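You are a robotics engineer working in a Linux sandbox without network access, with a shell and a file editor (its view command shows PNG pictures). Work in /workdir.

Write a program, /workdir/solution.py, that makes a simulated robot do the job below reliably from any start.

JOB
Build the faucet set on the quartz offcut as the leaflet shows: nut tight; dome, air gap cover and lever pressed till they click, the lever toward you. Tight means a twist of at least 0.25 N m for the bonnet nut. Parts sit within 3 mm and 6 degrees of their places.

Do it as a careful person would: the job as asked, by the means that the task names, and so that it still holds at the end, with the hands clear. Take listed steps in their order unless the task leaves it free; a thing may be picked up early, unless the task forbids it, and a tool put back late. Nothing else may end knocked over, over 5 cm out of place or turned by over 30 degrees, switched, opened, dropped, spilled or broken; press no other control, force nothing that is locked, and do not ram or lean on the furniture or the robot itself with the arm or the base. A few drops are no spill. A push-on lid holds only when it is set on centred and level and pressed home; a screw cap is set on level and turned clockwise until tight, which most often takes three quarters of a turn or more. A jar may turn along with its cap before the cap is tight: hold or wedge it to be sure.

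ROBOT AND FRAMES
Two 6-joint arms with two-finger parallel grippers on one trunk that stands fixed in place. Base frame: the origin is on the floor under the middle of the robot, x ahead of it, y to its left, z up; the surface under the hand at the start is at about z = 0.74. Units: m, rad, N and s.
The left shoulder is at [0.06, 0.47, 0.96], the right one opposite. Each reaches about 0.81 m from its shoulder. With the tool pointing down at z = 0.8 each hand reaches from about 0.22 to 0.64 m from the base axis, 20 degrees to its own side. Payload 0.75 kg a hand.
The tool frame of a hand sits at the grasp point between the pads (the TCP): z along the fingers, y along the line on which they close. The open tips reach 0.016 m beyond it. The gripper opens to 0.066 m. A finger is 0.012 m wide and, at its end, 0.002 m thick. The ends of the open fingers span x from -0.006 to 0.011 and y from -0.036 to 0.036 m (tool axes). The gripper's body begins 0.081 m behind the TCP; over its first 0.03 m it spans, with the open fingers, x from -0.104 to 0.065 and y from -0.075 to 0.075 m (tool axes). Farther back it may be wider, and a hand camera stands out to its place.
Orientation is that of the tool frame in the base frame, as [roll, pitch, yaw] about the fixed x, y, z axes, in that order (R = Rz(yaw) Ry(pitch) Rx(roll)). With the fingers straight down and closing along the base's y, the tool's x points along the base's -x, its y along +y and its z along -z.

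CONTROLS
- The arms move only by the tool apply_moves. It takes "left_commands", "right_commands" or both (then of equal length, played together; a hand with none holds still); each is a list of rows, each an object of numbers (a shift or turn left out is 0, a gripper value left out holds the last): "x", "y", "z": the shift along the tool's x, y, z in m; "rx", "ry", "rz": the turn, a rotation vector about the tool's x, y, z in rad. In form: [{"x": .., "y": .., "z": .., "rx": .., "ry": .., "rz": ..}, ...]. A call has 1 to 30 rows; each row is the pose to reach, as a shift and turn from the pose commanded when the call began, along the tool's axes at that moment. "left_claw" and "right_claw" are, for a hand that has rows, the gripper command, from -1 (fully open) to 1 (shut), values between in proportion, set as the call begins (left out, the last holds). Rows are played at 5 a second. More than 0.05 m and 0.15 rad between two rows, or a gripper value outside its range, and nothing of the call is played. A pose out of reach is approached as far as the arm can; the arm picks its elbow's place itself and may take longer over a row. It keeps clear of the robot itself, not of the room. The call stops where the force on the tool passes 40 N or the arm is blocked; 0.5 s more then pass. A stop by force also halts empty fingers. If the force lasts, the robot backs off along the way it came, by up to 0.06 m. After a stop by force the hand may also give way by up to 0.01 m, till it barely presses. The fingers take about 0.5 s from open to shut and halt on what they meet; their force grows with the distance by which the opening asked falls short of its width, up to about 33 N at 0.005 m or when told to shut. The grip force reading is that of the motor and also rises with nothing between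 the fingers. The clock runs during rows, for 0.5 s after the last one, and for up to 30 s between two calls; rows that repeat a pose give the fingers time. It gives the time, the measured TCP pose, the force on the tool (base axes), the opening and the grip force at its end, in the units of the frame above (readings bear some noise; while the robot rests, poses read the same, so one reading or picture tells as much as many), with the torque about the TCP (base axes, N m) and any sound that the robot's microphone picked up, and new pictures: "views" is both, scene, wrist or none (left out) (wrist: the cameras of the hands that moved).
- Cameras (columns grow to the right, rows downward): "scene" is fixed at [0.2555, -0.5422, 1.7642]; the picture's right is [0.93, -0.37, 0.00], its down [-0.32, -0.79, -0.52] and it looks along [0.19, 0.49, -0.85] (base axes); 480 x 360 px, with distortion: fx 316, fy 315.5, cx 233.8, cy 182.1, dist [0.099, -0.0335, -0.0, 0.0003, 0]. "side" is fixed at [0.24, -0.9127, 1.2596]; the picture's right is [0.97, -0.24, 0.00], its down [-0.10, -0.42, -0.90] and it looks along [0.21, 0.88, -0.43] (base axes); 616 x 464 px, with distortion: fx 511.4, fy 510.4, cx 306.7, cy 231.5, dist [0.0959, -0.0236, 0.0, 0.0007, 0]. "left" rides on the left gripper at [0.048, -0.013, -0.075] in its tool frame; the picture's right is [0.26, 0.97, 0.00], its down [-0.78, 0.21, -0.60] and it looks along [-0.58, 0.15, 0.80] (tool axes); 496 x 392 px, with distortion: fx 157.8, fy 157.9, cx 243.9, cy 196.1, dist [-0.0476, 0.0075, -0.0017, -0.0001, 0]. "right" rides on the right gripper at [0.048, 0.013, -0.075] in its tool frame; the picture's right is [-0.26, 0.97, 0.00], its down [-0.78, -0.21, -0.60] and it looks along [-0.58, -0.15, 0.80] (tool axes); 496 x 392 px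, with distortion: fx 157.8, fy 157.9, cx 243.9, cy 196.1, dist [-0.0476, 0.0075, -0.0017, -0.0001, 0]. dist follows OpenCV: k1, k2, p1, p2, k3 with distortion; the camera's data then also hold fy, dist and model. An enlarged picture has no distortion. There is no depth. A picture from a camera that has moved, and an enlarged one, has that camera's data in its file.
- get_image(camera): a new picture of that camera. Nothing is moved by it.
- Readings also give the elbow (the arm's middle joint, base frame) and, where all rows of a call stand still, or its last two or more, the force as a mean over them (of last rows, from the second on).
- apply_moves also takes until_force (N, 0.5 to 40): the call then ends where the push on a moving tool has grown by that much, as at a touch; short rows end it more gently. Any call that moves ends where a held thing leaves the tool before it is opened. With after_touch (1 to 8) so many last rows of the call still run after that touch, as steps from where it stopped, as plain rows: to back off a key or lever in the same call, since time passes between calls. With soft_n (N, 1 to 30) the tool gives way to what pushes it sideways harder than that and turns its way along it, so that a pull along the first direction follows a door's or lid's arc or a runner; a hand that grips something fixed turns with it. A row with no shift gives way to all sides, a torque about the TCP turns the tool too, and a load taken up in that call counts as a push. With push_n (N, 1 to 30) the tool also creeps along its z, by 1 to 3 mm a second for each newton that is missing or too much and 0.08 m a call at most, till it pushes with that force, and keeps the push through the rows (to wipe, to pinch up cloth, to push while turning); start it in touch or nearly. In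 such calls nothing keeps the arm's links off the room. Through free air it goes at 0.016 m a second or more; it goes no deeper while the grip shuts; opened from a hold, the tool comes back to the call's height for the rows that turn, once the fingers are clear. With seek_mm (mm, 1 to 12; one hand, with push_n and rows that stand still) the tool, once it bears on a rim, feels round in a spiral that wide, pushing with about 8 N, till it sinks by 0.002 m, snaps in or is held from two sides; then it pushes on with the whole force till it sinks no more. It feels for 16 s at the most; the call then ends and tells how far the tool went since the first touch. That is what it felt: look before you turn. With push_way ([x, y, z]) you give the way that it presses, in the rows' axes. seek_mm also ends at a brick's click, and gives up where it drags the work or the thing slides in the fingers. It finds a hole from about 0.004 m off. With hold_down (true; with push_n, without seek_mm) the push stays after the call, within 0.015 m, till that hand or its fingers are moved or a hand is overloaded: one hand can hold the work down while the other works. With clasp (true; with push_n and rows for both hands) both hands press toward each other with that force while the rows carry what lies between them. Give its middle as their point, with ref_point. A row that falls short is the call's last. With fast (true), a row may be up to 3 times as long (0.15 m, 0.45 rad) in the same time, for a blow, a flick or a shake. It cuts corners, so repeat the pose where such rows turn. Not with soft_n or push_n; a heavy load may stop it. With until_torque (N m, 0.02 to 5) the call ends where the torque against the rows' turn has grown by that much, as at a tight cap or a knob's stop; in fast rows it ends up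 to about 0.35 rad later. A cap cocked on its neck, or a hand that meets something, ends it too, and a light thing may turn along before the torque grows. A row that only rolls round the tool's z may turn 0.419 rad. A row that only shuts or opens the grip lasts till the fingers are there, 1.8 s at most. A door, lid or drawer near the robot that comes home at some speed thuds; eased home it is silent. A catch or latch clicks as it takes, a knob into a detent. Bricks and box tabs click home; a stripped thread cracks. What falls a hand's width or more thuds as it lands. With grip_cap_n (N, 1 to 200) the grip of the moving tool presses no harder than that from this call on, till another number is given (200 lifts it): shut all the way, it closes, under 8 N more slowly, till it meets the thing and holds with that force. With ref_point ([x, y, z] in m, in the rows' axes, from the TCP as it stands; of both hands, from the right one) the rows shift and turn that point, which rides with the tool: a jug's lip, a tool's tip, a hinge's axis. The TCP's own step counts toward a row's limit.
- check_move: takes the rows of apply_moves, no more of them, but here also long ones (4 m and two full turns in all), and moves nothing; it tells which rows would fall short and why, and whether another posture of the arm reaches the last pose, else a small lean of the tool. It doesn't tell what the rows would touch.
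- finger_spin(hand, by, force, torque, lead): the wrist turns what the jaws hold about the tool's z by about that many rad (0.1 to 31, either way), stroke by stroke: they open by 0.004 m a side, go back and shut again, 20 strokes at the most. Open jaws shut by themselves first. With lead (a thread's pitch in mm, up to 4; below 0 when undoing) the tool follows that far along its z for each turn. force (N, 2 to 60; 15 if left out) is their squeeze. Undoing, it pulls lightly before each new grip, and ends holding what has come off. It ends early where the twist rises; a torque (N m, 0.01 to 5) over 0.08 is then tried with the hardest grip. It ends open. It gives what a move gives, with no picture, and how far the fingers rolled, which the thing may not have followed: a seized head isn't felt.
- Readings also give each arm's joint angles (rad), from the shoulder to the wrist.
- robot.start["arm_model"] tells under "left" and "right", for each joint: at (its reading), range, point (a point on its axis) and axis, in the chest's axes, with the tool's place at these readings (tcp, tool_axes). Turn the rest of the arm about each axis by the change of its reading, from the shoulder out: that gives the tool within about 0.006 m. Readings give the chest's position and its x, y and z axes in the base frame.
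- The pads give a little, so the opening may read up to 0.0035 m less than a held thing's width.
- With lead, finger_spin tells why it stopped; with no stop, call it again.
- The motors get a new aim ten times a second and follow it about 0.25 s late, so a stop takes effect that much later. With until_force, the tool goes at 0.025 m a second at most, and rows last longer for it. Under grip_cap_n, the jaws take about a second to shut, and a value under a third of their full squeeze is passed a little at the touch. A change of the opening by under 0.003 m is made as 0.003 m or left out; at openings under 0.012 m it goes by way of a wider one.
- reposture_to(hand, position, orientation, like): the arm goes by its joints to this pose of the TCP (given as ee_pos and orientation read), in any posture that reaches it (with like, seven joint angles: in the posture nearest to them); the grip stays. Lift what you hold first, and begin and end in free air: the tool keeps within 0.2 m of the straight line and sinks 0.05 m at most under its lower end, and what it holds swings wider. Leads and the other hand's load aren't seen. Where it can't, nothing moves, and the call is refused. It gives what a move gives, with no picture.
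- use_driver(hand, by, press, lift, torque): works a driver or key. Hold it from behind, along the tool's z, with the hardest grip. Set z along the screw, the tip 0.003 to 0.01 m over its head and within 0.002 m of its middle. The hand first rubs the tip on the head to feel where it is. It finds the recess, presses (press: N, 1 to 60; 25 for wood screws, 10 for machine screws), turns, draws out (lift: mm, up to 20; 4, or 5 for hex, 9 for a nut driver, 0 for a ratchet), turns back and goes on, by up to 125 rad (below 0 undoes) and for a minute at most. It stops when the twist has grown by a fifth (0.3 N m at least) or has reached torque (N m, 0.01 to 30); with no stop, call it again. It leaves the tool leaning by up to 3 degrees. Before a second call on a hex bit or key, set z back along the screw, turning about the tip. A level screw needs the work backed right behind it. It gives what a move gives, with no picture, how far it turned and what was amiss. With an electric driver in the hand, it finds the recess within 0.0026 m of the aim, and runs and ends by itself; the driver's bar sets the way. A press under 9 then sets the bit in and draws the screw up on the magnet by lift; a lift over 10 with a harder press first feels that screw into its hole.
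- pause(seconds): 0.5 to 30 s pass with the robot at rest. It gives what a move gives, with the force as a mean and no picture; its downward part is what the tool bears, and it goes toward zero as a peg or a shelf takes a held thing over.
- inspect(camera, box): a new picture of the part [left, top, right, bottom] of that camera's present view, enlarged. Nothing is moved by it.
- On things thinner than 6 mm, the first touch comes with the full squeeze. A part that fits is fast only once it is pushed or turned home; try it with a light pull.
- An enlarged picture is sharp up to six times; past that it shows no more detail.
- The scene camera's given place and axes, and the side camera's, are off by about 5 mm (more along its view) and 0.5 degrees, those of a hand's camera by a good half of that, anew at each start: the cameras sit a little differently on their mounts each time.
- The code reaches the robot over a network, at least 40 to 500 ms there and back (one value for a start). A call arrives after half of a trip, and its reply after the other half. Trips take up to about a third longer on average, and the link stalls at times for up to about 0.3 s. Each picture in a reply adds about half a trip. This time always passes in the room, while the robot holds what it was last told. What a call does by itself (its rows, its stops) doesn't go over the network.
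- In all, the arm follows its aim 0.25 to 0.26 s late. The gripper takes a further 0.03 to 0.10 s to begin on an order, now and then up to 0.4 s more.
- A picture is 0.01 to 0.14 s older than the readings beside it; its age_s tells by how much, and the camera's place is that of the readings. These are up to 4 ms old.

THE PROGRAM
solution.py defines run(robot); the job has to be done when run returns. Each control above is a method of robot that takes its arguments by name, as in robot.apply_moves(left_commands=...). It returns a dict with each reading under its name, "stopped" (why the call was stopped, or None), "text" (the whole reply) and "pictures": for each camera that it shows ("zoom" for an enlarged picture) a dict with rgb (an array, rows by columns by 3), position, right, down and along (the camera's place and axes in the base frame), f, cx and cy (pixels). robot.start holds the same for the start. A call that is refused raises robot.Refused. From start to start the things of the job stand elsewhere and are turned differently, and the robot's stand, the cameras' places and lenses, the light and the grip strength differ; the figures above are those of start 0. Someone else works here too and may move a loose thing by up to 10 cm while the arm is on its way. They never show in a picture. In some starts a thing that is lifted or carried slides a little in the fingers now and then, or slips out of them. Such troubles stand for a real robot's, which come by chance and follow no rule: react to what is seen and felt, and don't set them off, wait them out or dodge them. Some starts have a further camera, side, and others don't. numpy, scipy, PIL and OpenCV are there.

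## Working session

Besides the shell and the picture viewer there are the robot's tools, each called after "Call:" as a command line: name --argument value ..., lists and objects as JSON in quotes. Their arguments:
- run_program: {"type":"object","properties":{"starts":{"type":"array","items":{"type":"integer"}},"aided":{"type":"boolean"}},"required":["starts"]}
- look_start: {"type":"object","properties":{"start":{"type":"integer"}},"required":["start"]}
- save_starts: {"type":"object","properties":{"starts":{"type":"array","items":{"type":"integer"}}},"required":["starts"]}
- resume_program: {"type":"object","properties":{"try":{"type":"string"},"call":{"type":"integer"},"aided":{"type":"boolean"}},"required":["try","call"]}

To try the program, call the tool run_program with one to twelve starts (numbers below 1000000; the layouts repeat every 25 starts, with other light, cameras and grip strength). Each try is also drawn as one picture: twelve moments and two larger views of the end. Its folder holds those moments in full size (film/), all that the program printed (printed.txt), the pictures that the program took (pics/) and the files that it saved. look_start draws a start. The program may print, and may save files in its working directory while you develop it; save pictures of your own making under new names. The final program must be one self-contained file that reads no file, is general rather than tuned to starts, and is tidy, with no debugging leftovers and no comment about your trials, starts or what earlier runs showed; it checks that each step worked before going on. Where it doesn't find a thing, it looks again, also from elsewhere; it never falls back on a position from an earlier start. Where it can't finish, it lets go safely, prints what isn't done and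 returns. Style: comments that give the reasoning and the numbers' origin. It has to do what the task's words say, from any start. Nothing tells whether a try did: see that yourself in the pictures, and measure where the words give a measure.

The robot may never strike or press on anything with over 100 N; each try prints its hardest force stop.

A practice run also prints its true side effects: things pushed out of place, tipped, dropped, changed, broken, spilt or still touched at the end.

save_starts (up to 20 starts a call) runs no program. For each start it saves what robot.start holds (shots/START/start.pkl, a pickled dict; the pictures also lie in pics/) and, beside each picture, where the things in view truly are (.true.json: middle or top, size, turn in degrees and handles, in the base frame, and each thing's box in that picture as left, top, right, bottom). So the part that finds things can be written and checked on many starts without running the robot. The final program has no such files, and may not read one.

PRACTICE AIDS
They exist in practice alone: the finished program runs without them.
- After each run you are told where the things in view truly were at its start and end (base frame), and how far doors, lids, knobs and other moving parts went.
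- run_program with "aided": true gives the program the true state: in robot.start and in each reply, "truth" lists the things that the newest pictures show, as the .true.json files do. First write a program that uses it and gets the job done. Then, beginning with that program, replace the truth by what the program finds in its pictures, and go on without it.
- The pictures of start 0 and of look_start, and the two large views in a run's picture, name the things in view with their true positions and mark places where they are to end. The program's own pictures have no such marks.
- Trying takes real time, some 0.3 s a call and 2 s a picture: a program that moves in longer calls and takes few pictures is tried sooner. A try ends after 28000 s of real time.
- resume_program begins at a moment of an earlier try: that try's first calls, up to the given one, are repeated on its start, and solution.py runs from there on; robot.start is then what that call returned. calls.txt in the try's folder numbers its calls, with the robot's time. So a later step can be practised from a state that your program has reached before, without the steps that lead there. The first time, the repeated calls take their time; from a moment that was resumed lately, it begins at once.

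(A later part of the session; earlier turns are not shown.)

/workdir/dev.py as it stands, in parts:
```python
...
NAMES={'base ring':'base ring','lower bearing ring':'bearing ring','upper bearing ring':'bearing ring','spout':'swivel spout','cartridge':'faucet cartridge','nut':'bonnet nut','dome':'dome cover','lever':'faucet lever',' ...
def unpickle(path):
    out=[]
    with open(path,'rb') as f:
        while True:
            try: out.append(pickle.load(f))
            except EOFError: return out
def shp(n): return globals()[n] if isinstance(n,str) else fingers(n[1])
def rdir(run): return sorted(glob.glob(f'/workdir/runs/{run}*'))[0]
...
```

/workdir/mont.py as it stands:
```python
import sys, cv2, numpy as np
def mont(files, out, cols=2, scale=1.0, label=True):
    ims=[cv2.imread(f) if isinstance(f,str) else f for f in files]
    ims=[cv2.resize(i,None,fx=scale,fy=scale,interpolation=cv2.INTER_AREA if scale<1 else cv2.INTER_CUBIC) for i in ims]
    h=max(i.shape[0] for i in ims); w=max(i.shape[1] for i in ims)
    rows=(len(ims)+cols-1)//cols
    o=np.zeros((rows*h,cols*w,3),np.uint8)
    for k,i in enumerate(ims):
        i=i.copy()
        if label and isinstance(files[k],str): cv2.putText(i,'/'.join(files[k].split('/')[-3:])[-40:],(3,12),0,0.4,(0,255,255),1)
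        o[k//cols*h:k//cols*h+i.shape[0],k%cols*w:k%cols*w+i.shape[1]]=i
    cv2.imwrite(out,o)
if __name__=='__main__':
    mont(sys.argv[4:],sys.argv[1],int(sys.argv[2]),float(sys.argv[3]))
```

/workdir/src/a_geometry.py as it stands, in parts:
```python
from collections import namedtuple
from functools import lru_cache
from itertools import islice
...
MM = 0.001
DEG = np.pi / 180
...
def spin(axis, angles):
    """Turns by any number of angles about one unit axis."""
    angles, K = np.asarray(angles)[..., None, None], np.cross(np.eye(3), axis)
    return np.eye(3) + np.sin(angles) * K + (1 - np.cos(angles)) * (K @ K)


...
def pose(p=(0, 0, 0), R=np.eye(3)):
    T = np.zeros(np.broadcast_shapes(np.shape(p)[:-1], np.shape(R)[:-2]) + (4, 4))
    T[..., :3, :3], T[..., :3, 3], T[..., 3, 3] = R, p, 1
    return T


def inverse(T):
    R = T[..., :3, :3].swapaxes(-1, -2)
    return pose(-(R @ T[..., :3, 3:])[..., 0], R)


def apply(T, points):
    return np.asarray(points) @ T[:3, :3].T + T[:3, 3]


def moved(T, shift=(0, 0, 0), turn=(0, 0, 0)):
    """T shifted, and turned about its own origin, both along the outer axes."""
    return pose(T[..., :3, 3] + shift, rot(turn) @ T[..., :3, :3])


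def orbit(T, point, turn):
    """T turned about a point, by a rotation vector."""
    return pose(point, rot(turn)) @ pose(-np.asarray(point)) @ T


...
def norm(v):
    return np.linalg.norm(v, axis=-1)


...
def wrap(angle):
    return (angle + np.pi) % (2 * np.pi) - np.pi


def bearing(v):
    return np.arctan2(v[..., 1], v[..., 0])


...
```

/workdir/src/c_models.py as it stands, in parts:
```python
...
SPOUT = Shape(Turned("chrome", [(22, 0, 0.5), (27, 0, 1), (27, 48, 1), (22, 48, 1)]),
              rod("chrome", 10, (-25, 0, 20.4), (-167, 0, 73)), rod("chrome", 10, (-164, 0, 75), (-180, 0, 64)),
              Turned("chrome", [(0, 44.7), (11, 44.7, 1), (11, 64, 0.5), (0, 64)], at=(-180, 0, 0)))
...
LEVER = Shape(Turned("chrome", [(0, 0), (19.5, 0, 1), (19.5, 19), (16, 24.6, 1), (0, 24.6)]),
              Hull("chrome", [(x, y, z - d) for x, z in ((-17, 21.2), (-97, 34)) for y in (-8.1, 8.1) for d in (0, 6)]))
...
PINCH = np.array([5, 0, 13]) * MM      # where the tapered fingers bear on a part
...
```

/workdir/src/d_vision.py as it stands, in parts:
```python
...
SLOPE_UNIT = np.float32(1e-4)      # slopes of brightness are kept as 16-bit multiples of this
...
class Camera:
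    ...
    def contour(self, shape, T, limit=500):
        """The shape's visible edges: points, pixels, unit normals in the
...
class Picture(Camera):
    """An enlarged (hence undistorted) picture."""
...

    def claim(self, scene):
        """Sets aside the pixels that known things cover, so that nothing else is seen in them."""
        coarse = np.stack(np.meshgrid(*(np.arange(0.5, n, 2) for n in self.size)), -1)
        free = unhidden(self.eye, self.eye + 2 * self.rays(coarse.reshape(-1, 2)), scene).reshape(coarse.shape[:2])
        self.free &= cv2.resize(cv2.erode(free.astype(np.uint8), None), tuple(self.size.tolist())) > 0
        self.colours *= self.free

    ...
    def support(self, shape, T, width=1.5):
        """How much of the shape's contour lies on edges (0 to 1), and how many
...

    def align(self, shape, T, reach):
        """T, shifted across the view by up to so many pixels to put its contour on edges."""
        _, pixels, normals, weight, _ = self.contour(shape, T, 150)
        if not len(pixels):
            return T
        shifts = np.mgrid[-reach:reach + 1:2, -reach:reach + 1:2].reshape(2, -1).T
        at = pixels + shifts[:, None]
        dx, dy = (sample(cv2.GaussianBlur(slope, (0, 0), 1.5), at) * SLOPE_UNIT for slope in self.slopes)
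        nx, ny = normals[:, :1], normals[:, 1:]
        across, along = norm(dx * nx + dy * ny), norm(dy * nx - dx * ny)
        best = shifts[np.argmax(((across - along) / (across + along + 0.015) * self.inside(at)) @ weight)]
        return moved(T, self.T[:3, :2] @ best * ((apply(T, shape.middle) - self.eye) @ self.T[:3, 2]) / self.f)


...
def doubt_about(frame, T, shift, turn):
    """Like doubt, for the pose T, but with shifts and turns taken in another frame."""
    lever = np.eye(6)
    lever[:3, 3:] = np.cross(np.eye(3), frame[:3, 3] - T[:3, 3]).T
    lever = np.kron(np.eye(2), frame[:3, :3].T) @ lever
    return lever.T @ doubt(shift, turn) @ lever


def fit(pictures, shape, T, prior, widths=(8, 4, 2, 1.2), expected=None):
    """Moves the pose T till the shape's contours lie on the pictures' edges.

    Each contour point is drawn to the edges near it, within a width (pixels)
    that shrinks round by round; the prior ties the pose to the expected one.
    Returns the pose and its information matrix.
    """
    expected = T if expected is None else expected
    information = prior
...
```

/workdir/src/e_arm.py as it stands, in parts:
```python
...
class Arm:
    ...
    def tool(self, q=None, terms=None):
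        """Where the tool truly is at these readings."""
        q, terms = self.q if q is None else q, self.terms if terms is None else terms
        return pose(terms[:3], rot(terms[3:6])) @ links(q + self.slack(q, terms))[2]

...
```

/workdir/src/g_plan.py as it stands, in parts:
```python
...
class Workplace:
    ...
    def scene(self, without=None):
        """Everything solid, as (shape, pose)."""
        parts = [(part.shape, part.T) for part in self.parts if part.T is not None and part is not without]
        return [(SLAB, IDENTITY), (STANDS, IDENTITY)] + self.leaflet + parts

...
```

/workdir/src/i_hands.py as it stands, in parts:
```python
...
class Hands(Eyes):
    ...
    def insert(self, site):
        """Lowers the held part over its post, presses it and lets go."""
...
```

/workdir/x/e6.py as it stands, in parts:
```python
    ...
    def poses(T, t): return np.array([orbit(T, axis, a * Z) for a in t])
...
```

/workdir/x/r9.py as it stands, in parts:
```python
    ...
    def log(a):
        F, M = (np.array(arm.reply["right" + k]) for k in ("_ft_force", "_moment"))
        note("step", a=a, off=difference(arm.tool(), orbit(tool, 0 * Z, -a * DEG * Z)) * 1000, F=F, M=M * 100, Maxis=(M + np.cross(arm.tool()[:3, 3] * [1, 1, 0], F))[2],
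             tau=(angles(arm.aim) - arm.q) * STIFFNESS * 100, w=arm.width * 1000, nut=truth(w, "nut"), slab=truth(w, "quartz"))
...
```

```bash
cd /workdir && cat src/h_eyes.py src/i_hands.py
```

```text
# ----------------------------------------------------------------------------
# Looking: for the slab, for loose parts, and at a part in or under the hand
# ----------------------------------------------------------------------------

# Places to look at, on one side of the slab (mm); together they take in the
# board and the table round it. The second set lies between the first.
SURVEYS = [(-150, 130), (-150, 380), (120, 400), (130, 190)], [(-200, 20), (-200, 280), (-40, 500), (10, 270), (200, 330)]
# Edge support is 0.36 or more for a right pose, and 0.32 at most for a wrong one.
SUPPORTED = 0.33


class Eyes(Workplace):
    @staticmethod
    def slab_in(picture, guesses, reach):
        """The best fit of the slab near the guesses: support, pose, information."""
        fits = []
        for T in guesses:
            T, information = fit([picture], SLAB, picture.align(SLAB, T, reach), doubt(0.02, 0.08), (6, 4, 2, 1.2))
            support, count = picture.support(SLAB, T)
            fits.append((support * ramp(count, 0, 300), T, information))       # a mere corner proves nothing
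        return max(fits, key=lambda f: f[0])

    @staticmethod
    def misviews(picture, T):
        """Before calibration the camera may be rolled by 6 degrees, and 20 mm too near or far."""
        along = picture.T[:3, 2]
        return [moved(T, depth * along, roll * along) for roll in (0, -0.05, 0.05, -0.1, 0.1) for depth in (0, -0.02, 0.02)]

    def find_slab(self, arm):
        """Looks over the table for the brass body with the slab's outline round it."""
        for y in 0, -0.2, 0.2:
            arm.assume(pose([0.55, y, 0.74 - TABLE_TOP * MM]))       # the table is at 0.74 m
            self.travel(arm, next(self.viewpoints(arm, 0 * Z, (0.45, 0.38))))
            picture = arm.look(0 * Z, 0.26)
            _, _, sizes, middles = cv2.connectedComponentsWithStats((picture.colours[BRASS] > 0.5).astype(np.uint8))
            places = picture.at_height(middles[1 + np.argsort(-sizes[1:, cv2.CC_STAT_AREA])], 0.04) - 0.04 * Z
            for place in places[norm(places) < 0.25][:4]:
                support, T, information = self.slab_in(picture, self.misviews(picture, pose(place)), 20)
                note("find slab", picture, [(SLAB, T)], support=support, off=difference(T, IDENTITY) * 1000)
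                if support > SUPPORTED:
                    arm.learn(picture, T, information)
                    return
        raise Trouble("the quartz offcut isn't to be seen")

    def calibrate(self, arm):
        """Ties the arm's readings to the slab, by pictures from postures far apart."""
        choices = np.array(list(self.viewpoints(arm, 0.02 * Z, (0.24, 0.32, 0.4))))
        choices = choices[arm.tool(choices)[:, 2, 3] > 0.11]
        q, visited = choices[0], []
        for _ in range(10):
            self.travel(arm, q)
            picture = arm.look(0.02 * Z, 0.15)
            guesses = self.misviews(picture, IDENTITY)
            support, T, information = self.slab_in(picture, *((guesses, 50) if len(arm.sightings) < 4 else (guesses[:3], 14)))
            note("calibrate", picture, [(SLAB, T)], support=support, off=difference(T, IDENTITY) * 1000)
            if support > SUPPORTED:
                arm.learn(picture, T, information)
            if len(arm.sightings) == 7:
                return
            visited.append(q)
            q = choices[norm((choices[:, None] - visited) * [2, 2, 1, 1, 1, 0.5]).min(1).argmax()]
        raise Trouble(f"the {arm.side} camera doesn't make out the slab")

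    def views(self, point, radius, distances):
        """Pictures of a point from ever new directions, the steepest first."""
        for arm in sorted(self.arms, key=lambda arm: norm(arm.base[:3, 3] - point) + 0.08 * arm.parked):
            choices = np.array(list(self.viewpoints(arm, point, distances, (0, 20, 40)))).reshape(-1, 6)
            ways = unit(arm.camera(choices)[:, :3, 3] - point)
            merit, novelty = 0.3 * ways[:, 2] - np.linspace(0, 0.1, len(ways)), np.full(len(ways), 0.6)
            while len(ways) and novelty.max() > 0.15:
                k = np.argmax(merit + novelty)
                self.travel(arm, choices[k])
                yield arm.look(point, radius)
                novelty = np.minimum(novelty, angle_between(ways, ways[k]))

    def identify(self, pictures, sought):
        """Updates the poses of the parts sought from pictures. Returns those not found."""
        if not pictures:
            return sought
        known = [(SLAB, IDENTITY)] + [(p.shape, p.T) for p in self.parts if p.T is not None and p not in sought]
        for picture in pictures:
            picture.scene = picture.scene[:1] + known
            picture.claim(picture.scene)
        if len(self.leaflet) > 1:
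            self.leaflet = [(LEAFLET, leaflet_place(pictures))]
        for picture in pictures:
            picture.claim(self.leaflet)
            picture.scene += self.leaflet + [(STANDS, IDENTITY)]
        missing = list(sought)
        for shape, T in recognise(pictures, [p.shape for p in sought], [(p.shape, p.T) for p in sought if p.T is not None]):
            part = min((p for p in missing if p.shape is shape), key=lambda p: 1 if p.T is None else norm((p.T - T)[:3, 3]))
            part.T, part.sure = T, shape is not CARTRIDGE or key_shown(pictures, T)[1] > 10
            missing.remove(part)
        for picture in pictures: note("identify", picture, [(p.shape, p.T) for p in sought if p not in missing], missing=[p.name for p in missing])
        return missing

    def survey(self):
        """Looks all over the board for the loose parts. Those not found have no pose afterward."""
        missing = [part for part in self.parts if not part.mounted]
        for places in SURVEYS:
            sides = (1, -1) if self.arms[1].parked else (-1, 1)
            points = [np.array([x, side * y, -45]) * MM for side in sides for x, y in places]
            missing = self.identify([p for point in points for p in islice(self.views(point, 0.16, (0.4, 0.34)), 2)], missing)
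            for part in missing:
                part.T = None
            if not missing:
                return

    def locate(self, part):
        """Finds a loose part's exact pose: where it was, else round there, else anywhere."""
        def closely():
            views = self.views(part.middle, part.shape.radius + 0.04, (0.26, 0.32))
            if self.identify(list(islice(views, 2)), [part]):
                return False
            # The cartridge's key may face away, and its square stem leaves four ways for it to be turned.
            for _ in range(3):
                if not part.sure:
                    self.identify(list(islice(views, 1)), [part])
            return True

        if part.T is not None:
            if closely():
                return
            near = [p for p in self.parts if not p.mounted and (p.T is None or norm(p.middle - part.middle) < 0.1)]
            pictures = list(islice(self.views(part.middle, 0.13 + part.shape.radius, (0.4, 0.34)), 2))
            if part not in self.identify(pictures, near) and closely():
                return
        self.survey()
        if part.T is None:
            raise Trouble(f"the {part.name} isn't to be found")
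        closely()

    def sight(self, arm, part, spread):
        """Refines a resting part's pose from just above it."""
        picture = arm.look(part.middle, part.shape.radius + 3 * spread)
        picture.scene += self.scene(part)
        scale = picture.f / norm(part.middle - picture.eye)
        prior = doubt_about(pose(part.middle), part.T, [spread, spread, 1.5 * MM], [0.04, 0.04, 0.1])
        guess = picture.align(part.shape, part.T, int(2 * spread * scale))
        T, _ = fit([picture], part.shape, guess, prior, (6, 4, 2, 1.2), expected=part.T)
        support = picture.support(part.shape, T)[0]
        note("sight " + part.name, picture, [(part.shape, T), (part.shape, part.T)], support=support, like=likeness([picture], part.shape, T)[0], off=difference(T, part.T) * 1000)
        if support < SUPPORTED:
            raise Trouble(f"the {part.name} isn't where it was")
        part.T = T

    def fit_hold(self, picture):
        """Refines the held part's pose in the hand, in which it may have slid or swung."""
        shape, tool = self.held.shape, self.holder.tool()
        expected, pinch = tool @ self.hold, tool @ pose(PINCH)
        scale = picture.f / norm(pinch[:3, 3] - picture.eye)
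        fits = []
        for spread, swung in [(1.5 * MM, 0)] + [(4 * MM, turn) for turn in (0, 0.15, -0.15, 0.35, -0.35, 0.6, -0.6, 0.9, -0.9)]:
            T = orbit(expected, pinch[:3, 3], swung * pinch[:3, 1])
            # The fingers centre a part; it is freest to turn about the line on which they close.
            prior = doubt_about(pinch, T, [spread, 0.6 * MM, spread], [0.025, 40 * spread, 0.025])
            T, _ = fit([picture], shape, T, prior, np.geomspace(max(spread * scale, 3), 1.2, 5))
            fits.append((picture.support(shape, T)[0] - 0.02 * bool(fits), T))
            if fits[-1][0] > 0.5:
                break
        support, T = max(fits, key=lambda f: f[0])
        note("held " + self.held.name, picture, [(shape, T), (shape, expected)], support=support, tries=len(fits), off=difference(inverse(tool) @ T, self.hold) * 1000, w=self.holder.width * 1000)
        self.hold = inverse(tool) @ T
        return T

    def sight_held(self):
        part, arm = self.held, self.holder
        picture = arm.look(apply(arm.tool() @ self.hold, part.shape.middle), part.shape.radius + 0.015)
        picture.scene += self.scene(part)
        self.fit_hold(picture)

    def sight_seat(self, arm, part):
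        """The pose of a part, held or mounted, from one picture of it and of the slab.

        The slab is loose and may have slid, and the calibration leaves about
        1 mm. So the frame is moved, level, to where the seat now seems to be.
        """
        T = arm.tool() @ self.hold if self.held else part.T
        picture = arm.look(T[:3, 3], 0.11 if part.shape in (SPOUT, LEVER, PUMP) else 0.065)
        hand, others = picture.scene, [(p.shape, p.T) for p in self.parts if p.mounted and p is not part]
        if self.held:
            picture.scene = hand + [(SLAB, IDENTITY)] + others
            T = self.fit_hold(picture)
        picture.scene = hand + others + [(part.shape, T)]
        slab, _ = fit([picture], SLAB, IDENTITY, doubt(1.5 * MM, 0.005), (10, 6, 4, 2, 1.2))
        note("seat " + part.name, picture, [(SLAB, slab), (part.shape, T)], support=picture.support(SLAB, slab), slab=difference(slab, IDENTITY) * 1000)
        if not self.held:
            picture.scene = hand + [(shape, slab @ U) for shape, U in [(SLAB, IDENTITY)] + others]
            T = self.fit_mounted(picture, part, slab)
        entry = np.r_[part.seat[:2, 3], part.entry]
        self.reframe(pose((apply(slab, entry) - entry) * [1, 1, 0]) @ orbit(IDENTITY, entry, rotvec(slab) * Z))
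        note("   pose", T=difference(inverse(slab) @ T, pose(part.seat[:3, 3] * [1, 1, 0])) * [1000, 1000, 1000, 1 / DEG, 1 / DEG, 1 / DEG])
        return inverse(slab) @ T

    def view_seat(self, part):
        """Measures a mounted part from the side, where its height shows best."""
        point = apply(part.seat, part.shape.middle * Z)
        for arm in sorted(self.arms, key=lambda arm: arm.parked):
            for q in islice(self.viewpoints(arm, point, (0.19, 0.23), (40, 55)), 1):
                self.travel(arm, q, opening=WIDEST)
                part.T = self.sight_seat(arm, part)
                return
        raise Trouble(f"no camera gets near the {part.name}")

    @staticmethod
    def fit_mounted(picture, part, slab):
        """A part that was let go on its post is as it was left, or has sunk home."""
        home = part.seat @ pose(R=spin(Z, bearing(part.T[:3, 0])))
        fits = []
        for T in slab @ part.T, slab @ home:
            T, _ = fit([picture], part.shape, T, doubt([MM, MM, 3 * MM], [0.03, 0.03, 0.1]), (10, 6, 4, 2, 1.2))
            fits.append((picture.support(part.shape, T)[0], T))
        support, T = max(fits, key=lambda f: f[0])
        note("mounted " + part.name, picture, [(part.shape, T)], support=[round(f[0], 2) for f in fits])
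        if support < SUPPORTED - 0.05:
            part.mounted = False
            raise Trouble(f"the {part.name} isn't on its seat")
        return T

    def reframe(self, slab):
        for arm in self.arms:
            arm.reframe(slab)
        for part in self.parts:
            if part.T is not None and not part.mounted:
                part.T = inverse(slab) @ part.T


# ----------------------------------------------------------------------------
# Handling the parts
# ----------------------------------------------------------------------------

NUT_GRIP = 14
NUT_HOME = 67.5 * MM


class Hands(Eyes):
    @staticmethod
    def upward(tool):
        """The way up along which fingers leave a part without rubbing on it."""
        return unit(Z - tool[2, 1] * tool[:3, 1])

    def rise(self, arm, height, **options):
        arm.follow(arm.line(moved(arm.tool(), height * self.upward(arm.tool()))), speed=0.06, rest=1, **options)

    def approach(self, arm, part, grasp):
        """Comes down on a part with open fingers, looking at it twice on the way."""
        def over(height):
            tool = part.T @ grasp.pose
            return moved(tool, height * self.upward(tool))

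        top = max(apply(part.T, part.shape.hull)[:, 2].max(), 0, part.clear * part.on_post(part.T))
        self.travel(arm, arm.joints(over(top + 0.03 - over(0)[2, 3])), opening=WIDEST)
        self.sight(arm, part, 4 * MM)
        arm.follow(arm.line(over(0.022)), speed=0.08, opening=grasp.opening, rest=1)
        self.sight(arm, part, 2 * MM)
        arm.follow(arm.line(over(0.012)), speed=0.05, rest=1)
        arm.follow(arm.line(over(MM)), speed=0.03, rest=1)
        arm.settle(over(0), 1.2 * MM)
        note("at grasp", off=difference(arm.tool(), over(0)) * 1000)

    @staticmethod
    def check_grip(arm, part, grasp):
        # The pads give by up to 3.5 mm.
        if not -6 * MM < arm.width - grasp.width < 3 * MM:
            raise Trouble(f"the {part.name} isn't properly between the fingers")

    def shut(self, arm, part, grasp, force=200):
        arm.set_grip(0, 4 if force == 200 else 6, grip_cap_n=force)
        note("gripped", width=arm.width * 1000, wanted=grasp.width * 1000, force=arm.reply[arm.side + "_gripper_force"])
        self.check_grip(arm, part, grasp)

    def pick(self, arm, part, grasp):
        self.approach(arm, part, grasp)
        self.shut(arm, part, grasp)
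        self.held, self.hold, self.grasp, self.holder = part, inverse(arm.tool()) @ part.T, grasp, arm
        arm.follow(arm.line(raised(arm.tool(), part.lift)), speed=0.05, rest=1)

    def release(self, rise):
        arm, part = self.holder, self.held
        part.T, self.held = arm.tool() @ self.hold, None
        arm.set_grip(self.grasp.opening, 2)
        self.rise(arm, rise)

    def put(self, site):
        """Sets the held part down for a new grip."""
        arm, part = self.holder, self.held
        self.travel(arm, arm.joints(raised(site @ inverse(self.hold), 0.03)))
        self.sight_held()
        goal = site @ inverse(self.hold)
        goal = raised(goal, max(-1 * MM, 0.5 * MM - self.headroom(arm, goal, self.grasp.opening)))
        arm.follow(arm.line(raised(goal, 6 * MM)), speed=0.05, rest=1)
        for _ in range(3):
            arm.follow([arm.joints(goal)], speed=0.02, rest=1)
            note("put", off=difference(arm.tool(), goal) * 1000)
            if difference(arm.tool(), goal)[2] < 1.8 * MM:
                break
        self.release(0.04)
        part.T = moved(site, (part.T - site)[:3, 3] * [1, 1, 0])

    def insert(self, site):
        """Lowers the held part over its post, presses it and lets go."""
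        arm, part, planned, clicks = self.holder, self.held, self.hold, self.holder.clicks

        def at(z, shift=(0, 0, 0), turn=0):
            return moved(raised(site, z - site[2, 3]), shift, turn * Z) @ inverse(self.hold)

        def height():
            return (arm.tool() @ self.hold)[2, 3]

        def look():
            self.sight_seat(arm, part)
            if angle_between(self.hold[:3, 2], planned[:3, 2]) > 12 * DEG or norm((self.hold - planned)[:3, 3]) > 8 * MM:
                raise Trouble(f"the {part.name} has shifted in the fingers")

        self.travel(arm, arm.joints(at(part.clear + 12 * MM)))
        look()
        if part.clear > part.entry:
            arm.settle(at(part.clear + 6 * MM), 2 * MM, 3)
            arm.follow(arm.line(at(part.entry + 8 * MM)), speed=0.04, rest=1)
            look()
        ok = arm.settle(at(part.entry + 5 * MM), 1 * MM, 4)
        note("settled", ok=ok, off=difference(arm.tool(), at(part.entry + 5 * MM)) * 1000)

        # The arm is soft (about 3 mm a newton), so a part that catches is pushed only lightly.
        drop = overreach(inverse(self.hold))
        bottom, entered, stalls = site[2, 3] + drop, part.entry - 8 * MM, 0
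        rest = np.linspace(entered, bottom + (MM if drop else -2 * MM), 2 + int((entered - bottom) / 0.012))
        for z in np.r_[part.entry, part.entry - 4 * MM, rest]:
            arm.follow([arm.joints(at(z))], speed=0.03, rest=1)
            note("down", z=z * 1000, off=difference(arm.tool(), at(z)) * 1000, F=np.array(arm.reply[arm.side + "_ft_force"]))
            if z == entered:
                # A part that has caught on one side swings in the fingers instead of stopping them.
                hold = self.hold
                look()
                self.hold = hold
            while height() > max(z + 3.5 * MM, bottom + 5 * MM):
                stalls += 1
                if stalls > 3:
                    raise Trouble(f"the {part.name} jams")
                look()
                here = height()
                arm.settle(at(here + 3 * MM), 1 * MM, 3)
                # Feels for the way in along a circle, a keyed part turning to and fro as well.
                circle = [at(here - MM, 0.8 * MM * stalls * spin(Z, phase)[0], (part.facing == "keyed") * 3 * DEG * stalls * np.sin(phase))
                          for phase in np.arange(9) * np.pi / 4]
                arm.follow(arm.joints(np.array([at(here - MM)] + circle)), speed=0.02, force=-2 * stalls * Z)
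                arm.follow([arm.joints(at(min(z, height())))], speed=0.03, rest=1)
                note("wiggled", stalls=stalls, before=here * 1000, after=height() * 1000)
        if not drop:
            self.bear_down(arm, np.linspace(0, part.press, 2 + part.press // 7)[1:], clicks)
        part.clicked, part.mounted = arm.clicks > clicks, True
        self.release(max(0.03, part.clear + 0.02 - arm.tool()[2, 3]))

    @staticmethod
    def bear_down(arm, forces, clicks):
        """Presses ever harder till there is a click, and eases off again."""
        for force in forces:
            if arm.clicks == clicks and not arm.reply["stopped"]:
                arm.bear(force)
                note("press", N=force, z=arm.tool()[2, 3] * 1000, F=np.array(arm.reply[arm.side + "_ft_force"]), w=arm.width * 1000)
        arm.bear(0)

    def press(self, part):
        """Presses on a part's top with the fingertips, harder than a pinch can."""
        arm, grasp, _ = self.sweep(part, part.presses, 0)
        clicks = arm.clicks
        self.approach(arm, part, grasp)
        arm.follow([arm.joints(raised(part.T @ grasp.pose, -6 * MM))], speed=0.02, rest=1)
        self.bear_down(arm, (8, 16, 24, 30, 36, 50), clicks)
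        part.clicked |= arm.clicks > clicks
        self.rise(arm, 0.03)

    @staticmethod
    def arc(arm, part, grasp, start, end):
        """Readings along the way of a grasp as the part turns about its axis."""
        turns = np.linspace(start, end, 2 + int(abs(end - start) / (8 * DEG)))[1:]
        return arm.joints(part.T @ pose(R=spin(Z, turns)) @ grasp.pose)

    def tighten(self, nut):
        """Screws the nut down by strokes round its axis."""
        arm, grasp, turn = self.sweep(nut, nut.handles, -150 * DEG)
        note("sweep", arm=arm.side, turn=turn / DEG, tilt=np.arccos(-grasp.pose[2, 2]) / DEG)
        yaw, extra = bearing(nut.T[:3, 0]), 0
        self.approach(arm, nut, grasp)
        for stroke in range(30):
            z = self.sight_seat(arm, nut)[2, 3]
            nut.T = pose(z * Z, spin(Z, yaw))
            arm.settle(nut.T @ grasp.pose, 1.5 * MM, 3)
            self.shut(arm, nut, grasp, NUT_GRIP)
            twists = []
            for a, b in zip(np.linspace(0, turn, 4), np.linspace(0, turn, 4)[1:]):
                arm.follow(self.arc(arm, nut, grasp, a, b), speed=0.13, force=-3 * Z, rest=1, may_stop=True)
                twists.append((arm.reply[arm.side + "_moment"][2], round((angles(arm.aim) - arm.q)[5] * 10.4, 2)))
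            note("stroke", k=stroke, z=z * 1000, twists=twists, off=difference(arm.tool(), nut.T @ pose(R=spin(Z, turn)) @ grasp.pose) * 1000)
            arm.follow([arm.q], opening=WIDEST, rest=1)
            extra += z < 68.5 * MM and twists[-1][0] > 0.35 or z < 66.5 * MM
            if extra == 3:
                break
            arm.follow(self.arc(arm, nut, grasp, turn, 0), rest=1)
        self.rise(arm, 0.06)

    def swivel(self, part):
        """Turns a mounted part till its front faces the robot."""
        for _ in range(5):
            if abs(bearing(part.T[:3, 0])) < 2.5 * DEG:
                return
            arm, grasp, turn = self.sweep(part, part.handles, -bearing(part.T[:3, 0]))
            note("swivel", arm=arm.side, turn=turn / DEG)
            self.approach(arm, part, grasp)
            self.shut(arm, part, grasp, 12)
            arm.follow(self.arc(arm, part, grasp, 0, turn), speed=0.08, rest=1)
            part.T = part.T @ pose(R=spin(Z, turn))
            arm.settle(part.T @ grasp.pose, 1.5 * MM, 3)
            arm.set_grip(grasp.opening, 2)
            self.rise(arm, 0.03)
            self.view_seat(part)
        raise Trouble(f"the {part.name} doesn't stay turned toward the robot")

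    def fasten(self, part):
        """Finishes a part that is on its post, and checks that it is home."""
        self.view_seat(part)
        if part.shape is NUT:
            self.tighten(part)
            self.view_seat(part)
        elif part.presses and not part.clicked:
            self.press(part)
            self.view_seat(part)
        if part.T[2, 3] > part.seat[2, 3] + 2 * MM or part.T[2, 2] < np.cos(5 * DEG) or (part.presses and not part.clicked):
            part.mounted = part.clicked
            if not part.clicked:
                raise Trouble(f"the {part.name} isn't home")
        part.T = pose(np.r_[part.seat[:2, 3], part.T[2, 3]], spin(Z, bearing(part.T[:3, 0])))
        if part.facing == "swivels":
            self.swivel(part)

    def recover(self):
        """Takes all force off, and lifts the hands clear of what they were at."""
        for arm in self.arms:
            if not arm.parked:
                arm.synchronise()
                part, rise = self.held if arm is self.holder else None, 0.04
                if part:
                    part.T = arm.tool() @ self.hold
                    if arm.width > self.grasp.width / 2:
                        rise = part.lift if part.on_post(part.T) else 0.01
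                    else:
                        self.held, part.mounted = None, part.on_post(part.T)
                        part.T = part.T if part.mounted else dropped(part.shape, part.T)
                elif arm.grip == 0 and arm.width > 2 * MM:
                    arm.set_grip(min(arm.width + 0.014, WIDEST), may_stop=True)
                self.rise(arm, rise, may_stop=True)

    def mount(self, part):
        """Brings a part to its seat and fastens it, starting over after any trouble."""
        shunned, tries, troubles = [], 0, 0
        while True:
            try:
                if not self.held and not part.mounted:
                    if part.T is None or not part.on_post(part.T):
                        self.locate(part)
                    arm, grasp, _, _ = self.plan(part, shunned, part.sure)
                    shunned.append((arm, part.T @ grasp.pose))
                    self.pick(arm, part, grasp)
                    tries = 0
                if self.held:
                    self.sight_held()
                    # A grip that has failed twice, or on a cartridge whose key wasn't seen, is given up.
                    _, _, site, final = self.plan(part, direct=part.sure and tries < 2)
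                    if not final:
                        self.put(site)
                        if len(shunned) > 10:
                            raise Trouble(f"no grip brings the {part.name} to its seat")
                        continue
                    tries += 1
                    self.insert(site)
                return self.fasten(part)
            except (Trouble, self.robot.Refused) as trouble:
                note("TROUBLE", what=trouble)
                self.recover()
                troubles += 1
                if troubles == 8:
                    raise

    def prepare(self):
        """Calibrates both arms and finds the parts."""
        left, right = self.arms
        for arm in self.arms:
            arm.assume(pose([0.55, 0, 0.74 - TABLE_TOP * MM]))
            arm.synchronise()
            arm.find_tips()
        self.find_slab(right)
        self.calibrate(right)
        left.assume(right.root @ inverse(right.base))
        self.calibrate(left)
        self.survey()

    def park(self):
        for arm in self.arms:
            if not arm.parked:
                self.travel(arm, PARKED, may_stop=True)
```

```bash
cd /workdir && cp -r src old/src_1145 && cat t2.py both.sh sh.py && python3 - <<'E'
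import pickle,sys
sys.path.insert(0,'.')
from dev import *
C=unpickle('runs/015_start128/calls.pkl')
for c in C:
    if c[1]=='inspect' and c[0]>150: print(c[0],[t for t in c[3]['truth'] if 'spout' in t['name'] or 'quartz' in t['name']]); break
E
for t in sight held seat mounted; do echo $t $(cat runs/015*/notes.txt | grep -c "#[0-9]* $t "); done; nproc; free -g | head -2
```

```text
from dev import *
import resource
parts=kit(); N={id(p.shape):p.name for p in parts}
def go(run,which):
    U=unpickle(rdir(run)+"/log.pkl"); L=logs(run,[k for k,d in enumerate(U) if "survey" in d["tag"]]); del U; tr=truths(run)
    pics=[p for p in L.values() if 'survey' in p.tag and p.tag[-1] in which]; del L
    for p in pics: p.scene+=[(SLAB,np.eye(4))]; p.claim(p.scene)
    lf=leaflet_place(pics)
    for p in pics: p.claim([(LEAFLET,lf)]); p.scene+=[(LEAFLET,lf),(STANDS,np.eye(4))]
    t=time.time(); out=[]; res=[]
    for sh,T in recognise(pics,[p.shape for p in parts]):
        c=[tr[p.name] for p in parts if p.shape is sh]; c=min(c,key=lambda t:norm(apply(T,sh.middle)-t['c'])); d=norm(apply(T,sh.middle)-c['c'])*1000; dt=np.arccos(T[2,2])/DEG-c['tilt']
        out.append(f"{N[id(sh)].split()[-1][:5]} d{d:.0f} t{dt:.0f}"+(f" y{wrap(bearing(T[:3,0])-(c['yaw']+90)*DEG)/DEG:.0f}" if sh in (CARTRIDGE,LEVER,SPOUT) and c['tilt']<45 else '')+(' !!!' if d>8 or abs(dt)>8 else '')); res.append((sh,T))
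    print(run[-3:],f'{time.time()-t:.0f}s {resource.getrusage(0).ru_maxrss//1000}MB',len(out),int(lf[1,3]*1000),' | '.join(out),flush=True)
    pickle.dump([(N[id(sh)],T) for sh,T in res],open(rdir(run)+'/found.pkl','wb'))
for r in RUNS:
    if len(sys.argv)<3 or str(runstart(r)) in sys.argv[2:]: go(r,sys.argv[1])
export OMP_NUM_THREADS=1; (timeout 550 python $1 $2 100 101 103 104 106 108 > v/o1.txt 2>&1 &  timeout 550 python $1 $2 109 110 112 113 116 119 > v/o2.txt 2>&1; wait); cat v/o1.txt v/o2.txt
from dev import *
# usage: sh.py RUN scale nitems idx...
run,scale,n=sys.argv[1],float(sys.argv[2]),int(sys.argv[3]); L=logs(run,[int(a) for a in sys.argv[4:]])
pack([draw(p,p.items[:n],scale,p.tag) for p in L.values()],'v/a.png',2020)
154 [{'name': 'swivel spout', 'centre': [0.684, 0.268, 0.77], 'size': [0.054, 0.22, 0.086], 'yaw': -114.0, 'tilt': 12, 'foot_top_z': [0.705, 0.836]}, {'name': 'quartz offcut', 'centre': [0.525, -0.015, 0.817], 'size': [0.28, 0.12, 0.131], 'yaw': -90.0, 'tilt': 0, 'foot_top_z': [0.752, 0.883]}]
sight 160
held 166
seat 192
mounted 97
2
               total        used        free      shared  buff/cache   available
Mem:               3           0           3           0           0           3
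```

```bash
cd /workdir && python3 - <<'E'
import re
def sub(f,a,b,n=1):
    s=open(f).read(); assert s.count(a)>=1,(f,a); open(f,'w').write(s.replace(a,b) if n==0 else s.replace(a,b,n))
sub('src/a_geometry.py','import lru_cache','import cached_property, lru_cache')
sub('src/d_vision.py','''    def claim(self, scene):''','''    @cached_property
    def layers(self):
        """For edges square to each of 8 directions, how much more of one each pixel shows than those round it."""
        dx, dy = (slope * SLOPE_UNIT for slope in self.slopes)
        slopes = [norm(dx * np.cos(a) + dy * np.sin(a)) for a in np.arange(8, dtype=np.float32) * np.pi / 8]
        strengths = [np.maximum(across - slopes[k - 4], 0) / (across + 0.02) for k, across in enumerate(slopes)]
        return np.array([cv2.GaussianBlur(s, (0, 0), 1.3) - cv2.blur(s, (25, 25)) for s in strengths], np.float16)

    def claim(self, scene):''')
sub('src/d_vision.py','''    def align(self, shape, T, reach):''','''    def evidence(self, shape, T, shifts):
        """How much speaks for the shape being at T, moved by each of the shifts:
        about 1 for every 80 pixels of contour that lie on a plain edge."""
        points, pixels, normals, weight, _ = self.contour(shape, T, 120)
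        # An edge counts once, however many rims of a part seen edge-on crowd onto it.
        apart = pixels[:, None] - pixels
        nearness = (apart ** 2).sum(-1) / 8 ** 2 + (apart * normals).sum(-1) ** 2 / 2 ** 2
        weight = weight / (np.exp(-0.5 * nearness) * (normals @ normals.T) ** 2).sum(1)
        local, shifts = (np.float32(x @ self.T[:3, :3]).T for x in (points - self.eye, shifts))
        x, y, z = local[:, None] + shifts[..., None]
        # What leaves the picture meets its rim, where the layers are empty.
        u, v = (np.clip(w / z * np.float32(self.f) + np.float32(middle + 0.5), 0, size - 1).astype(np.int32)
                for w, middle, size in zip((x, y), self.centre, self.size))
        return self.layers[np.round(bearing(normals) / np.pi * 8).astype(int) % 8, v, u] @ weight

    def align(self, shape, T, reach):''')
sub('src/d_vision.py','''def fit(pictures, shape, T, prior,''','''def lattice(picture, point, reaches):
    """Shifts as far as the reaches along three axes, at most 3 pixels apart at the point."""
    step = 3 * norm(point - picture.eye) / picture.f
    axes = [np.linspace(-reach, reach, 1 + 2 * int(np.ceil(reach / step))) for reach in reaches]
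    return np.stack(np.meshgrid(*axes), -1).reshape(-1, 3)


def fanned(unit_turn, reach, count):
    """Turns either way as far as the reach: fine below the unit, ever coarser beyond."""
    return unit_turn * np.sinh(np.linspace(-1, 1, count) * np.arcsinh(reach / unit_turn))


def hunt(picture, shape, poses, shifts, deviations):
    """The best of the poses, each tried with all the shifts.

    The deviations, by pose and shift, say how many usual errors each try lies
    from what was expected. They cost only their logarithm: things are mostly
    where they were, but what has slipped may have gone far.
    """
    scores = np.array([picture.evidence(shape, T, shifts) for T in poses]) - KAPPA * np.log1p(deviations ** 2)
    i, j = np.unravel_index(scores.argmax(), scores.shape)
    return moved(poses[i], shifts[j])
KAPPA = 0.3


def fit(pictures, shape, T, prior,''')
sub('src/d_vision.py','''        return np.array([cv2.GaussianBlur(s, (0, 0), 1.3) - cv2.blur(s, (25, 25)) for s in strengths], np.float16)''','''        layers = np.array([cv2.GaussianBlur(s, (0, 0), 1.3) - cv2.blur(s, (25, 25)) for s in strengths], np.float16)
        return np.pad(layers[:, 1:-1, 1:-1], ((0, 0), (1, 1), (1, 1)))''')
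E
cat > ev.py <<'E'
from dev import *
import re
import __main__
def entries(run,kind):
    """(idx, picture, truth dict by name, slab truth) for log entries of a kind"""
    d=rdir(run); lines=[re.match(r"\[(\d+)\] #(\d+) (.*)",l) for l in open(d+'/notes.txt')]
    hits=[(int(m.group(1)),int(m.group(2)),m.group(3)) for m in lines if m and m.group(3).startswith(kind+' ')]
    C={c[0]:c for c in unpickle(d+'/calls.pkl')}; U=unpickle(d+'/log.pkl'); slab=None; last={}
    seen={}
    for n in sorted(C):
        for t in C[n][3].get('truth',[]):
            if 'quartz' in t['name']: slab=t
        seen[n]=slab
    for call,idx,text in hits:
        e=U[idx]; e['rgb']=cv2.imdecode(e['jpg'],1); p=Picture(e); p.q=e['q']; p.tag=e['tag']; p.text=text; del e['rgb']
        p.scene=[(shp(n),T) for n,T in e['scene'] if n is not None]; p.items=[(shp(n),T) for n,T in e['items']]
        s=seen[call]; S=pose(np.array(s['centre'])-[0,0,.0095],spin(Z,(s['yaw']+90)*DEG))
        name=[k for k in NAMES if text[len(kind)+1:].startswith(k)][0]; sh,T=p.items[-1]
        c=[t for t in C[call][3].get('truth',[]) if t['name']==NAMES[name]]
        for t in c: t['c']=apply(inverse(S),t['centre']); t['myyaw']=t['yaw']-s['yaw']
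        t=min(c,key=lambda t:norm(t['c']-apply(T,sh.middle))) if c else None
        yield idx,p,name,t
def err(sh,T,t):
    if t is None: return np.full(5,np.nan)
    return np.r_[(apply(T,sh.middle)-t['c'])*1000,np.arccos(min(1,T[2,2]))/DEG-t['tilt'],wrap(bearing(T[:3,0])-t['myyaw']*DEG)/DEG if sh in (SPOUT,LEVER) else 0]
R15=[r.split('/')[-1] for r in sorted(glob.glob('/workdir/runs/015_*'))]
np.set_printoptions(precision=1,suppress=True,linewidth=200)
E
cat > t6.py <<'E'
from ev import *
import dev
def new_hold(picture,shape,expected,tool):
    pinch=tool@pose(PINCH)
    swings=fanned(0.06,0.9,51); shifts=lattice(picture,pinch[:3,3],(9*MM,0.5*MM,9*MM))
    T=hunt(picture,shape,orbit(expected,pinch[:3,3],swings[:,None]*tool[:3,1]),shifts@tool[:3,:3].T,np.hypot(swings[:,None]/0.02,norm(shifts)/MM))
    return fit([picture],shape,T,doubt_about(pinch,T,[MM,0.6*MM,MM],[0.02,0.03,0.02]),(3,2,1.2))[0]
for run in R15[int(sys.argv[1])::2]:
    for idx,p,name,t in entries(run,'held'):
        (sh,old),(_,exp)=p.items; t0=time.time(); T=new_hold(p,sh,exp,p.scene[0][1]); dt=time.time()-t0
        eo,en,ee=err(sh,old,t),err(sh,T,t),err(sh,exp,t)
        ev=[p.evidence(sh,U,np.zeros((1,3)))[0] for U in (exp,old,T)]
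        print(run[-3:],idx,name[:10],'exp',ee[:4],'old',eo[:4],'new',en[:4],'ev',np.array(ev),'sup %.2f'%p.support(sh,T)[0],'%.1fs'%dt,'DIFF' if norm(eo-en)>1.5 else '',flush=True)
E
export OMP_NUM_THREADS=1; (timeout 550 python t6.py 0 > v/o1.txt 2>&1 & timeout 550 python t6.py 1 > v/o2.txt 2>&1; wait); cat v/o1.txt v/o2.txt | wc -l; cat v/o1.txt v/o2.txt | grep -E "DIFF|Error|error" | sed 's/  */ /g' | cut -c1-200
```

```text
166
125 59 cartridge exp [0.7 0.3 0.5 0.2] old [1. 0.6 0.9 4.1] new [0.9 0.4 0.5 0.5] ev [8.2 8.3 9. ] sup 0.38 0.9s DIFF
125 162 lever exp [ 4.4 2. -2.3 0.9] old [ 2.7 -0.4 -0.8 1.1] new [ 4.4 2. -3.2 3.8] ev [ 7. 10.8 10.1] sup 0.37 0.3s DIFF
128 67 spout exp [ 4.5 -0.9 -4.2 1.2] old [-1.3 2.1 0.8 0.3] new [ 6.8 -1.6 -4.4 2.6] ev [3.8 5.6 5.1] sup 0.43 0.2s DIFF
128 73 spout exp [-8.9 -0.5 -0.5 -0.8] old [-0.7 -3.1 0.1 1. ] new [-8.3 -0.3 -1.2 1. ] ev [0.9 4.2 3.9] sup 0.41 0.6s DIFF
128 74 spout exp [ 2.3 -3.3 1.4 -6. ] old [ 3.1 -0.2 -1.4 -5.1] new [ 2.1 -2.4 0.2 -1.7] ev [2.3 4.4 6. ] sup 0.52 0.3s DIFF
128 84 spout exp [ 2.4 -11.1 0.5 -1.1] old [ 2. -0.7 -0. -1. ] new [ 2.1 -4. 1.4 -1.9] ev [2.4 7.4 6. ] sup 0.43 0.3s DIFF
128 85 spout exp [ 1.2 -0.5 -0.3 -0.8] old [ 1.6 2.6 -1.8 -0.4] new [ 1.5 1.2 -1.2 -0.3] ev [7. 7.4 7.3] sup 0.43 0.4s DIFF
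131 41 base ring exp [ 77.3 -216.3 111.4 0.8] old [ 92.3 -226.9 88.6 56.7] new [ 78.3 -217. 106.9 6.2] ev [0.3 1.5 2.4] sup 0.19 0.2s DIFF
131 43 base ring exp [ 92.2 -227.1 98.1 56.5] old [ 96.9 -229.8 86.7 37.9] new [ 95.4 -228. 88.4 51.1] ev [0.1 1.9 3. ] sup 0.43 0.5s DIFF
131 44 base ring exp [-132.5 -254.5 9.9 0.6] old [-158.1 -241.7 26.4 41.3] new [-134. -254.3 12.7 3.3] ev [-1.4 1.4 2.6] sup 0.06 1.0s DIFF
134 68 spout exp [-1.2 -1.4 -1.4 1.1] old [-0.6 -0.7 -2. 0.6] new [ 1.1 -0.4 -7.7 3.9] ev [ 2.9 12.5 6.9] sup 0.40 0.2s DIFF
134 88 upper bear exp [ 0.6 0.4 0.2 -0.3] old [ 7.8 -11.1 4.3 1.3] new [ 0.8 0.2 0.3 -0.6] ev [3.9 2.2 5. ] sup 0.47 0.3s DIFF
134 90 upper bear exp [ 9.6 -16.3 4.5 -0.2] old [ 9.4 -15.5 4.2 0.1] new [ 3.6 -5.3 -1.2 4. ] ev [2.9 4.3 4. ] sup 0.27 0.7s DIFF
134 91 upper bear exp [ 13.5 -10.5 4.9 -0.6] old [ 18.2 -13.4 3.3 0.5] new [ 16.5 -11.3 3.3 0.5] ev [-1. 3.5 3.5] sup 0.51 0.4s DIFF
134 93 upper bear exp [16.1 -8.4 4. -0.2] old [ 19.5 -11.3 4.1 -0.1] new [ 4.7 -0.3 -0.2 0.3] ev [3. 2.7 5.5] sup 0.52 0.4s DIFF
134 95 upper bear exp [11.8 -9.2 4. -0.6] old [ 12.8 -10. 4. -0.4] new [ 2.9 -3. -2.2 2.6] ev [3.7 3.5 3.5] sup 0.41 0.9s DIFF
134 96 upper bear exp [ 13.7 -10. 3.2 1. ] old [ 19.2 -12.5 3.3 0.3] new [ 16.7 -10.7 3.1 1. ] ev [5.9 6.9 6.6] sup 0.62 0.8s DIFF
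134 97 upper bear exp [ 18.7 -12.4 3.4 0.4] old [ 18.6 -12.7 2.9 1.2] new [ 14.5 -12.6 3.3 2.4] ev [2.5 2.8 7.1] sup 0.50 0.8s DIFF
134 98 upper bear exp [ 19.2 -12.8 1.6 1.4] old [ 19.7 -13.7 1.3 1.5] new [ 23.4 -14.5 -13.5 11.3] ev [2.8 3.9 3.9] sup 0.22 0.9s DIFF
134 99 upper bear exp [ 19.5 -13.7 1. 2. ] old [ 12.5 -11.7 1.8 3.8] new [11.4 -8.6 -5.4 5.4] ev [1.7 6.5 2.4] sup 0.38 1.0s DIFF
134 100 upper bear exp [ 12.6 -12.1 2.2 3.9] old [ 12.4 -12. 1.7 2.3] new [ 4.7 -6.3 -5.5 10.1] ev [5.6 2.9 4.6] sup 0.24 0.9s DIFF
138 85 lower bear exp [ 1.4 0.1 -0.3 0.2] old [ 2.2 0.4 -2. 3.4] new [ 1.7 0.4 -0.4 0.2] ev [7. 5.2 7.1] sup 0.48 0.4s DIFF
138 94 lower bear exp [ 1.6 1.1 0.3 -5.7] old [ 2.8 2.1 -2.6 -3.5] new [ 1.4 0.9 0.2 -0.2] ev [1.8 6.1 8.7] sup 0.55 0.4s DIFF
138 96 lower bear exp [ 2.7 1.6 -3. -8.4] old [ 5.7 7.1 -9.1 50.6] new [ 3.1 1.5 -4.9 -8.2] ev [1.2 4.5 4.7] sup 0.38 0.3s DIFF
138 99 lower bear exp [ 5.2 7.9 -10.3 60.3] old [ 5.4 8.4 -10. 57.6] new [ 5.7 8. -8.4 60.5] ev [4.1 6.9 6.9] sup 0.32 0.6s DIFF
138 100 lower bear exp [ 4.8 7.5 -10.2 58.4] old [ 2.9 4. -3.7 1.3] new [ 5. 7.6 -10.3 57.9] ev [ 6.3 11.8 6.4] sup 0.31 0.6s DIFF
138 103 lower bear exp [ 0.8 1.5 -0.3 -1.5] old [ 6. 8.5 -4.8 0.5] new [ 0.6 1.3 -0.1 -0. ] ev [6.4 4. 7.9] sup 0.53 0.4s DIFF
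138 105 lower bear exp [ 1.1 1.5 -0.5 -1.5] old [ 6.8 8.8 -5.3 0.9] new [ 0.9 1.3 -0.4 -0.1] ev [6.5 3.9 7.9] sup 0.54 0.4s DIFF
138 113 spout exp [ 4.8 -1.3 -1.8 0.6] old [ 3.8 -0.6 -3.1 0.6] new [4.1 2.8 4.1 2.8] ev [1.8 2.2 1.7] sup 0.29 0.2s DIFF
138 114 spout exp [-2.5 -5. -3.5 1.8] old [-0.7 -0.3 0.9 -1.3] new [-3. -4.3 -4.7 2.6] ev [2. 4.5 4.2] sup 0.42 0.2s DIFF
135 59 lower bear exp [ 1.4 -0.7 0.3 -6.8] old [12. -9.7 -3.8 -3.7] new [-0. 0.4 0.1 -3.1] ev [2.4 3. 6.5] sup 0.44 0.3s DIFF
135 61 lower bear exp [10.7 -9. -4. 2.5] old [ 17.7 -13. -7.1 -0.8] new [ 13.6 -10.1 -6.7 3.1] ev [0.9 5.3 3.9] sup 0.48 0.4s DIFF
135 62 lower bear exp [21.3 -7.5 -6.8 -0.4] old [1.4 0.1 0.5 0.1] new [20.3 -7. -7.3 2.6] ev [ 4.2 13.7 6. ] sup 0.30 0.6s DIFF
141 47 lower bear exp [ 3.3 -0.9 -1.9 -2.4] old [ 2.5 0.8 -0.3 0. ] new [ 5.2 0.6 -7. 5.7] ev [ 1.1 23.1 9.8] sup 0.31 0.8s DIFF
141 55 lower bear exp [ 1.5 1.1 -0.1 -0.4] old [-0.3 -0.2 0.1 -0.1] new [ 3.1 -2.7 -6.4 5. ] ev [ 0.1 22.7 10.6] sup 0.34 0.8s DIFF
141 72 spout exp [-1.6 -0.7 -1.5 -0.8] old [ 0.1 -1.9 -1.7 0.1] new [ 5. -3.6 -2.4 0.2] ev [ 3.4 10.4 11. ] sup 0.62 0.3s DIFF
141 102 spout exp [-0.5 -2.7 6.3 -6.1] old [ 0.4 -0.4 4.8 -3.2] new [ 0.2 -3.5 3.5 -3.2] ev [ 5. 10.3 10.4] sup 0.44 0.3s DIFF
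```

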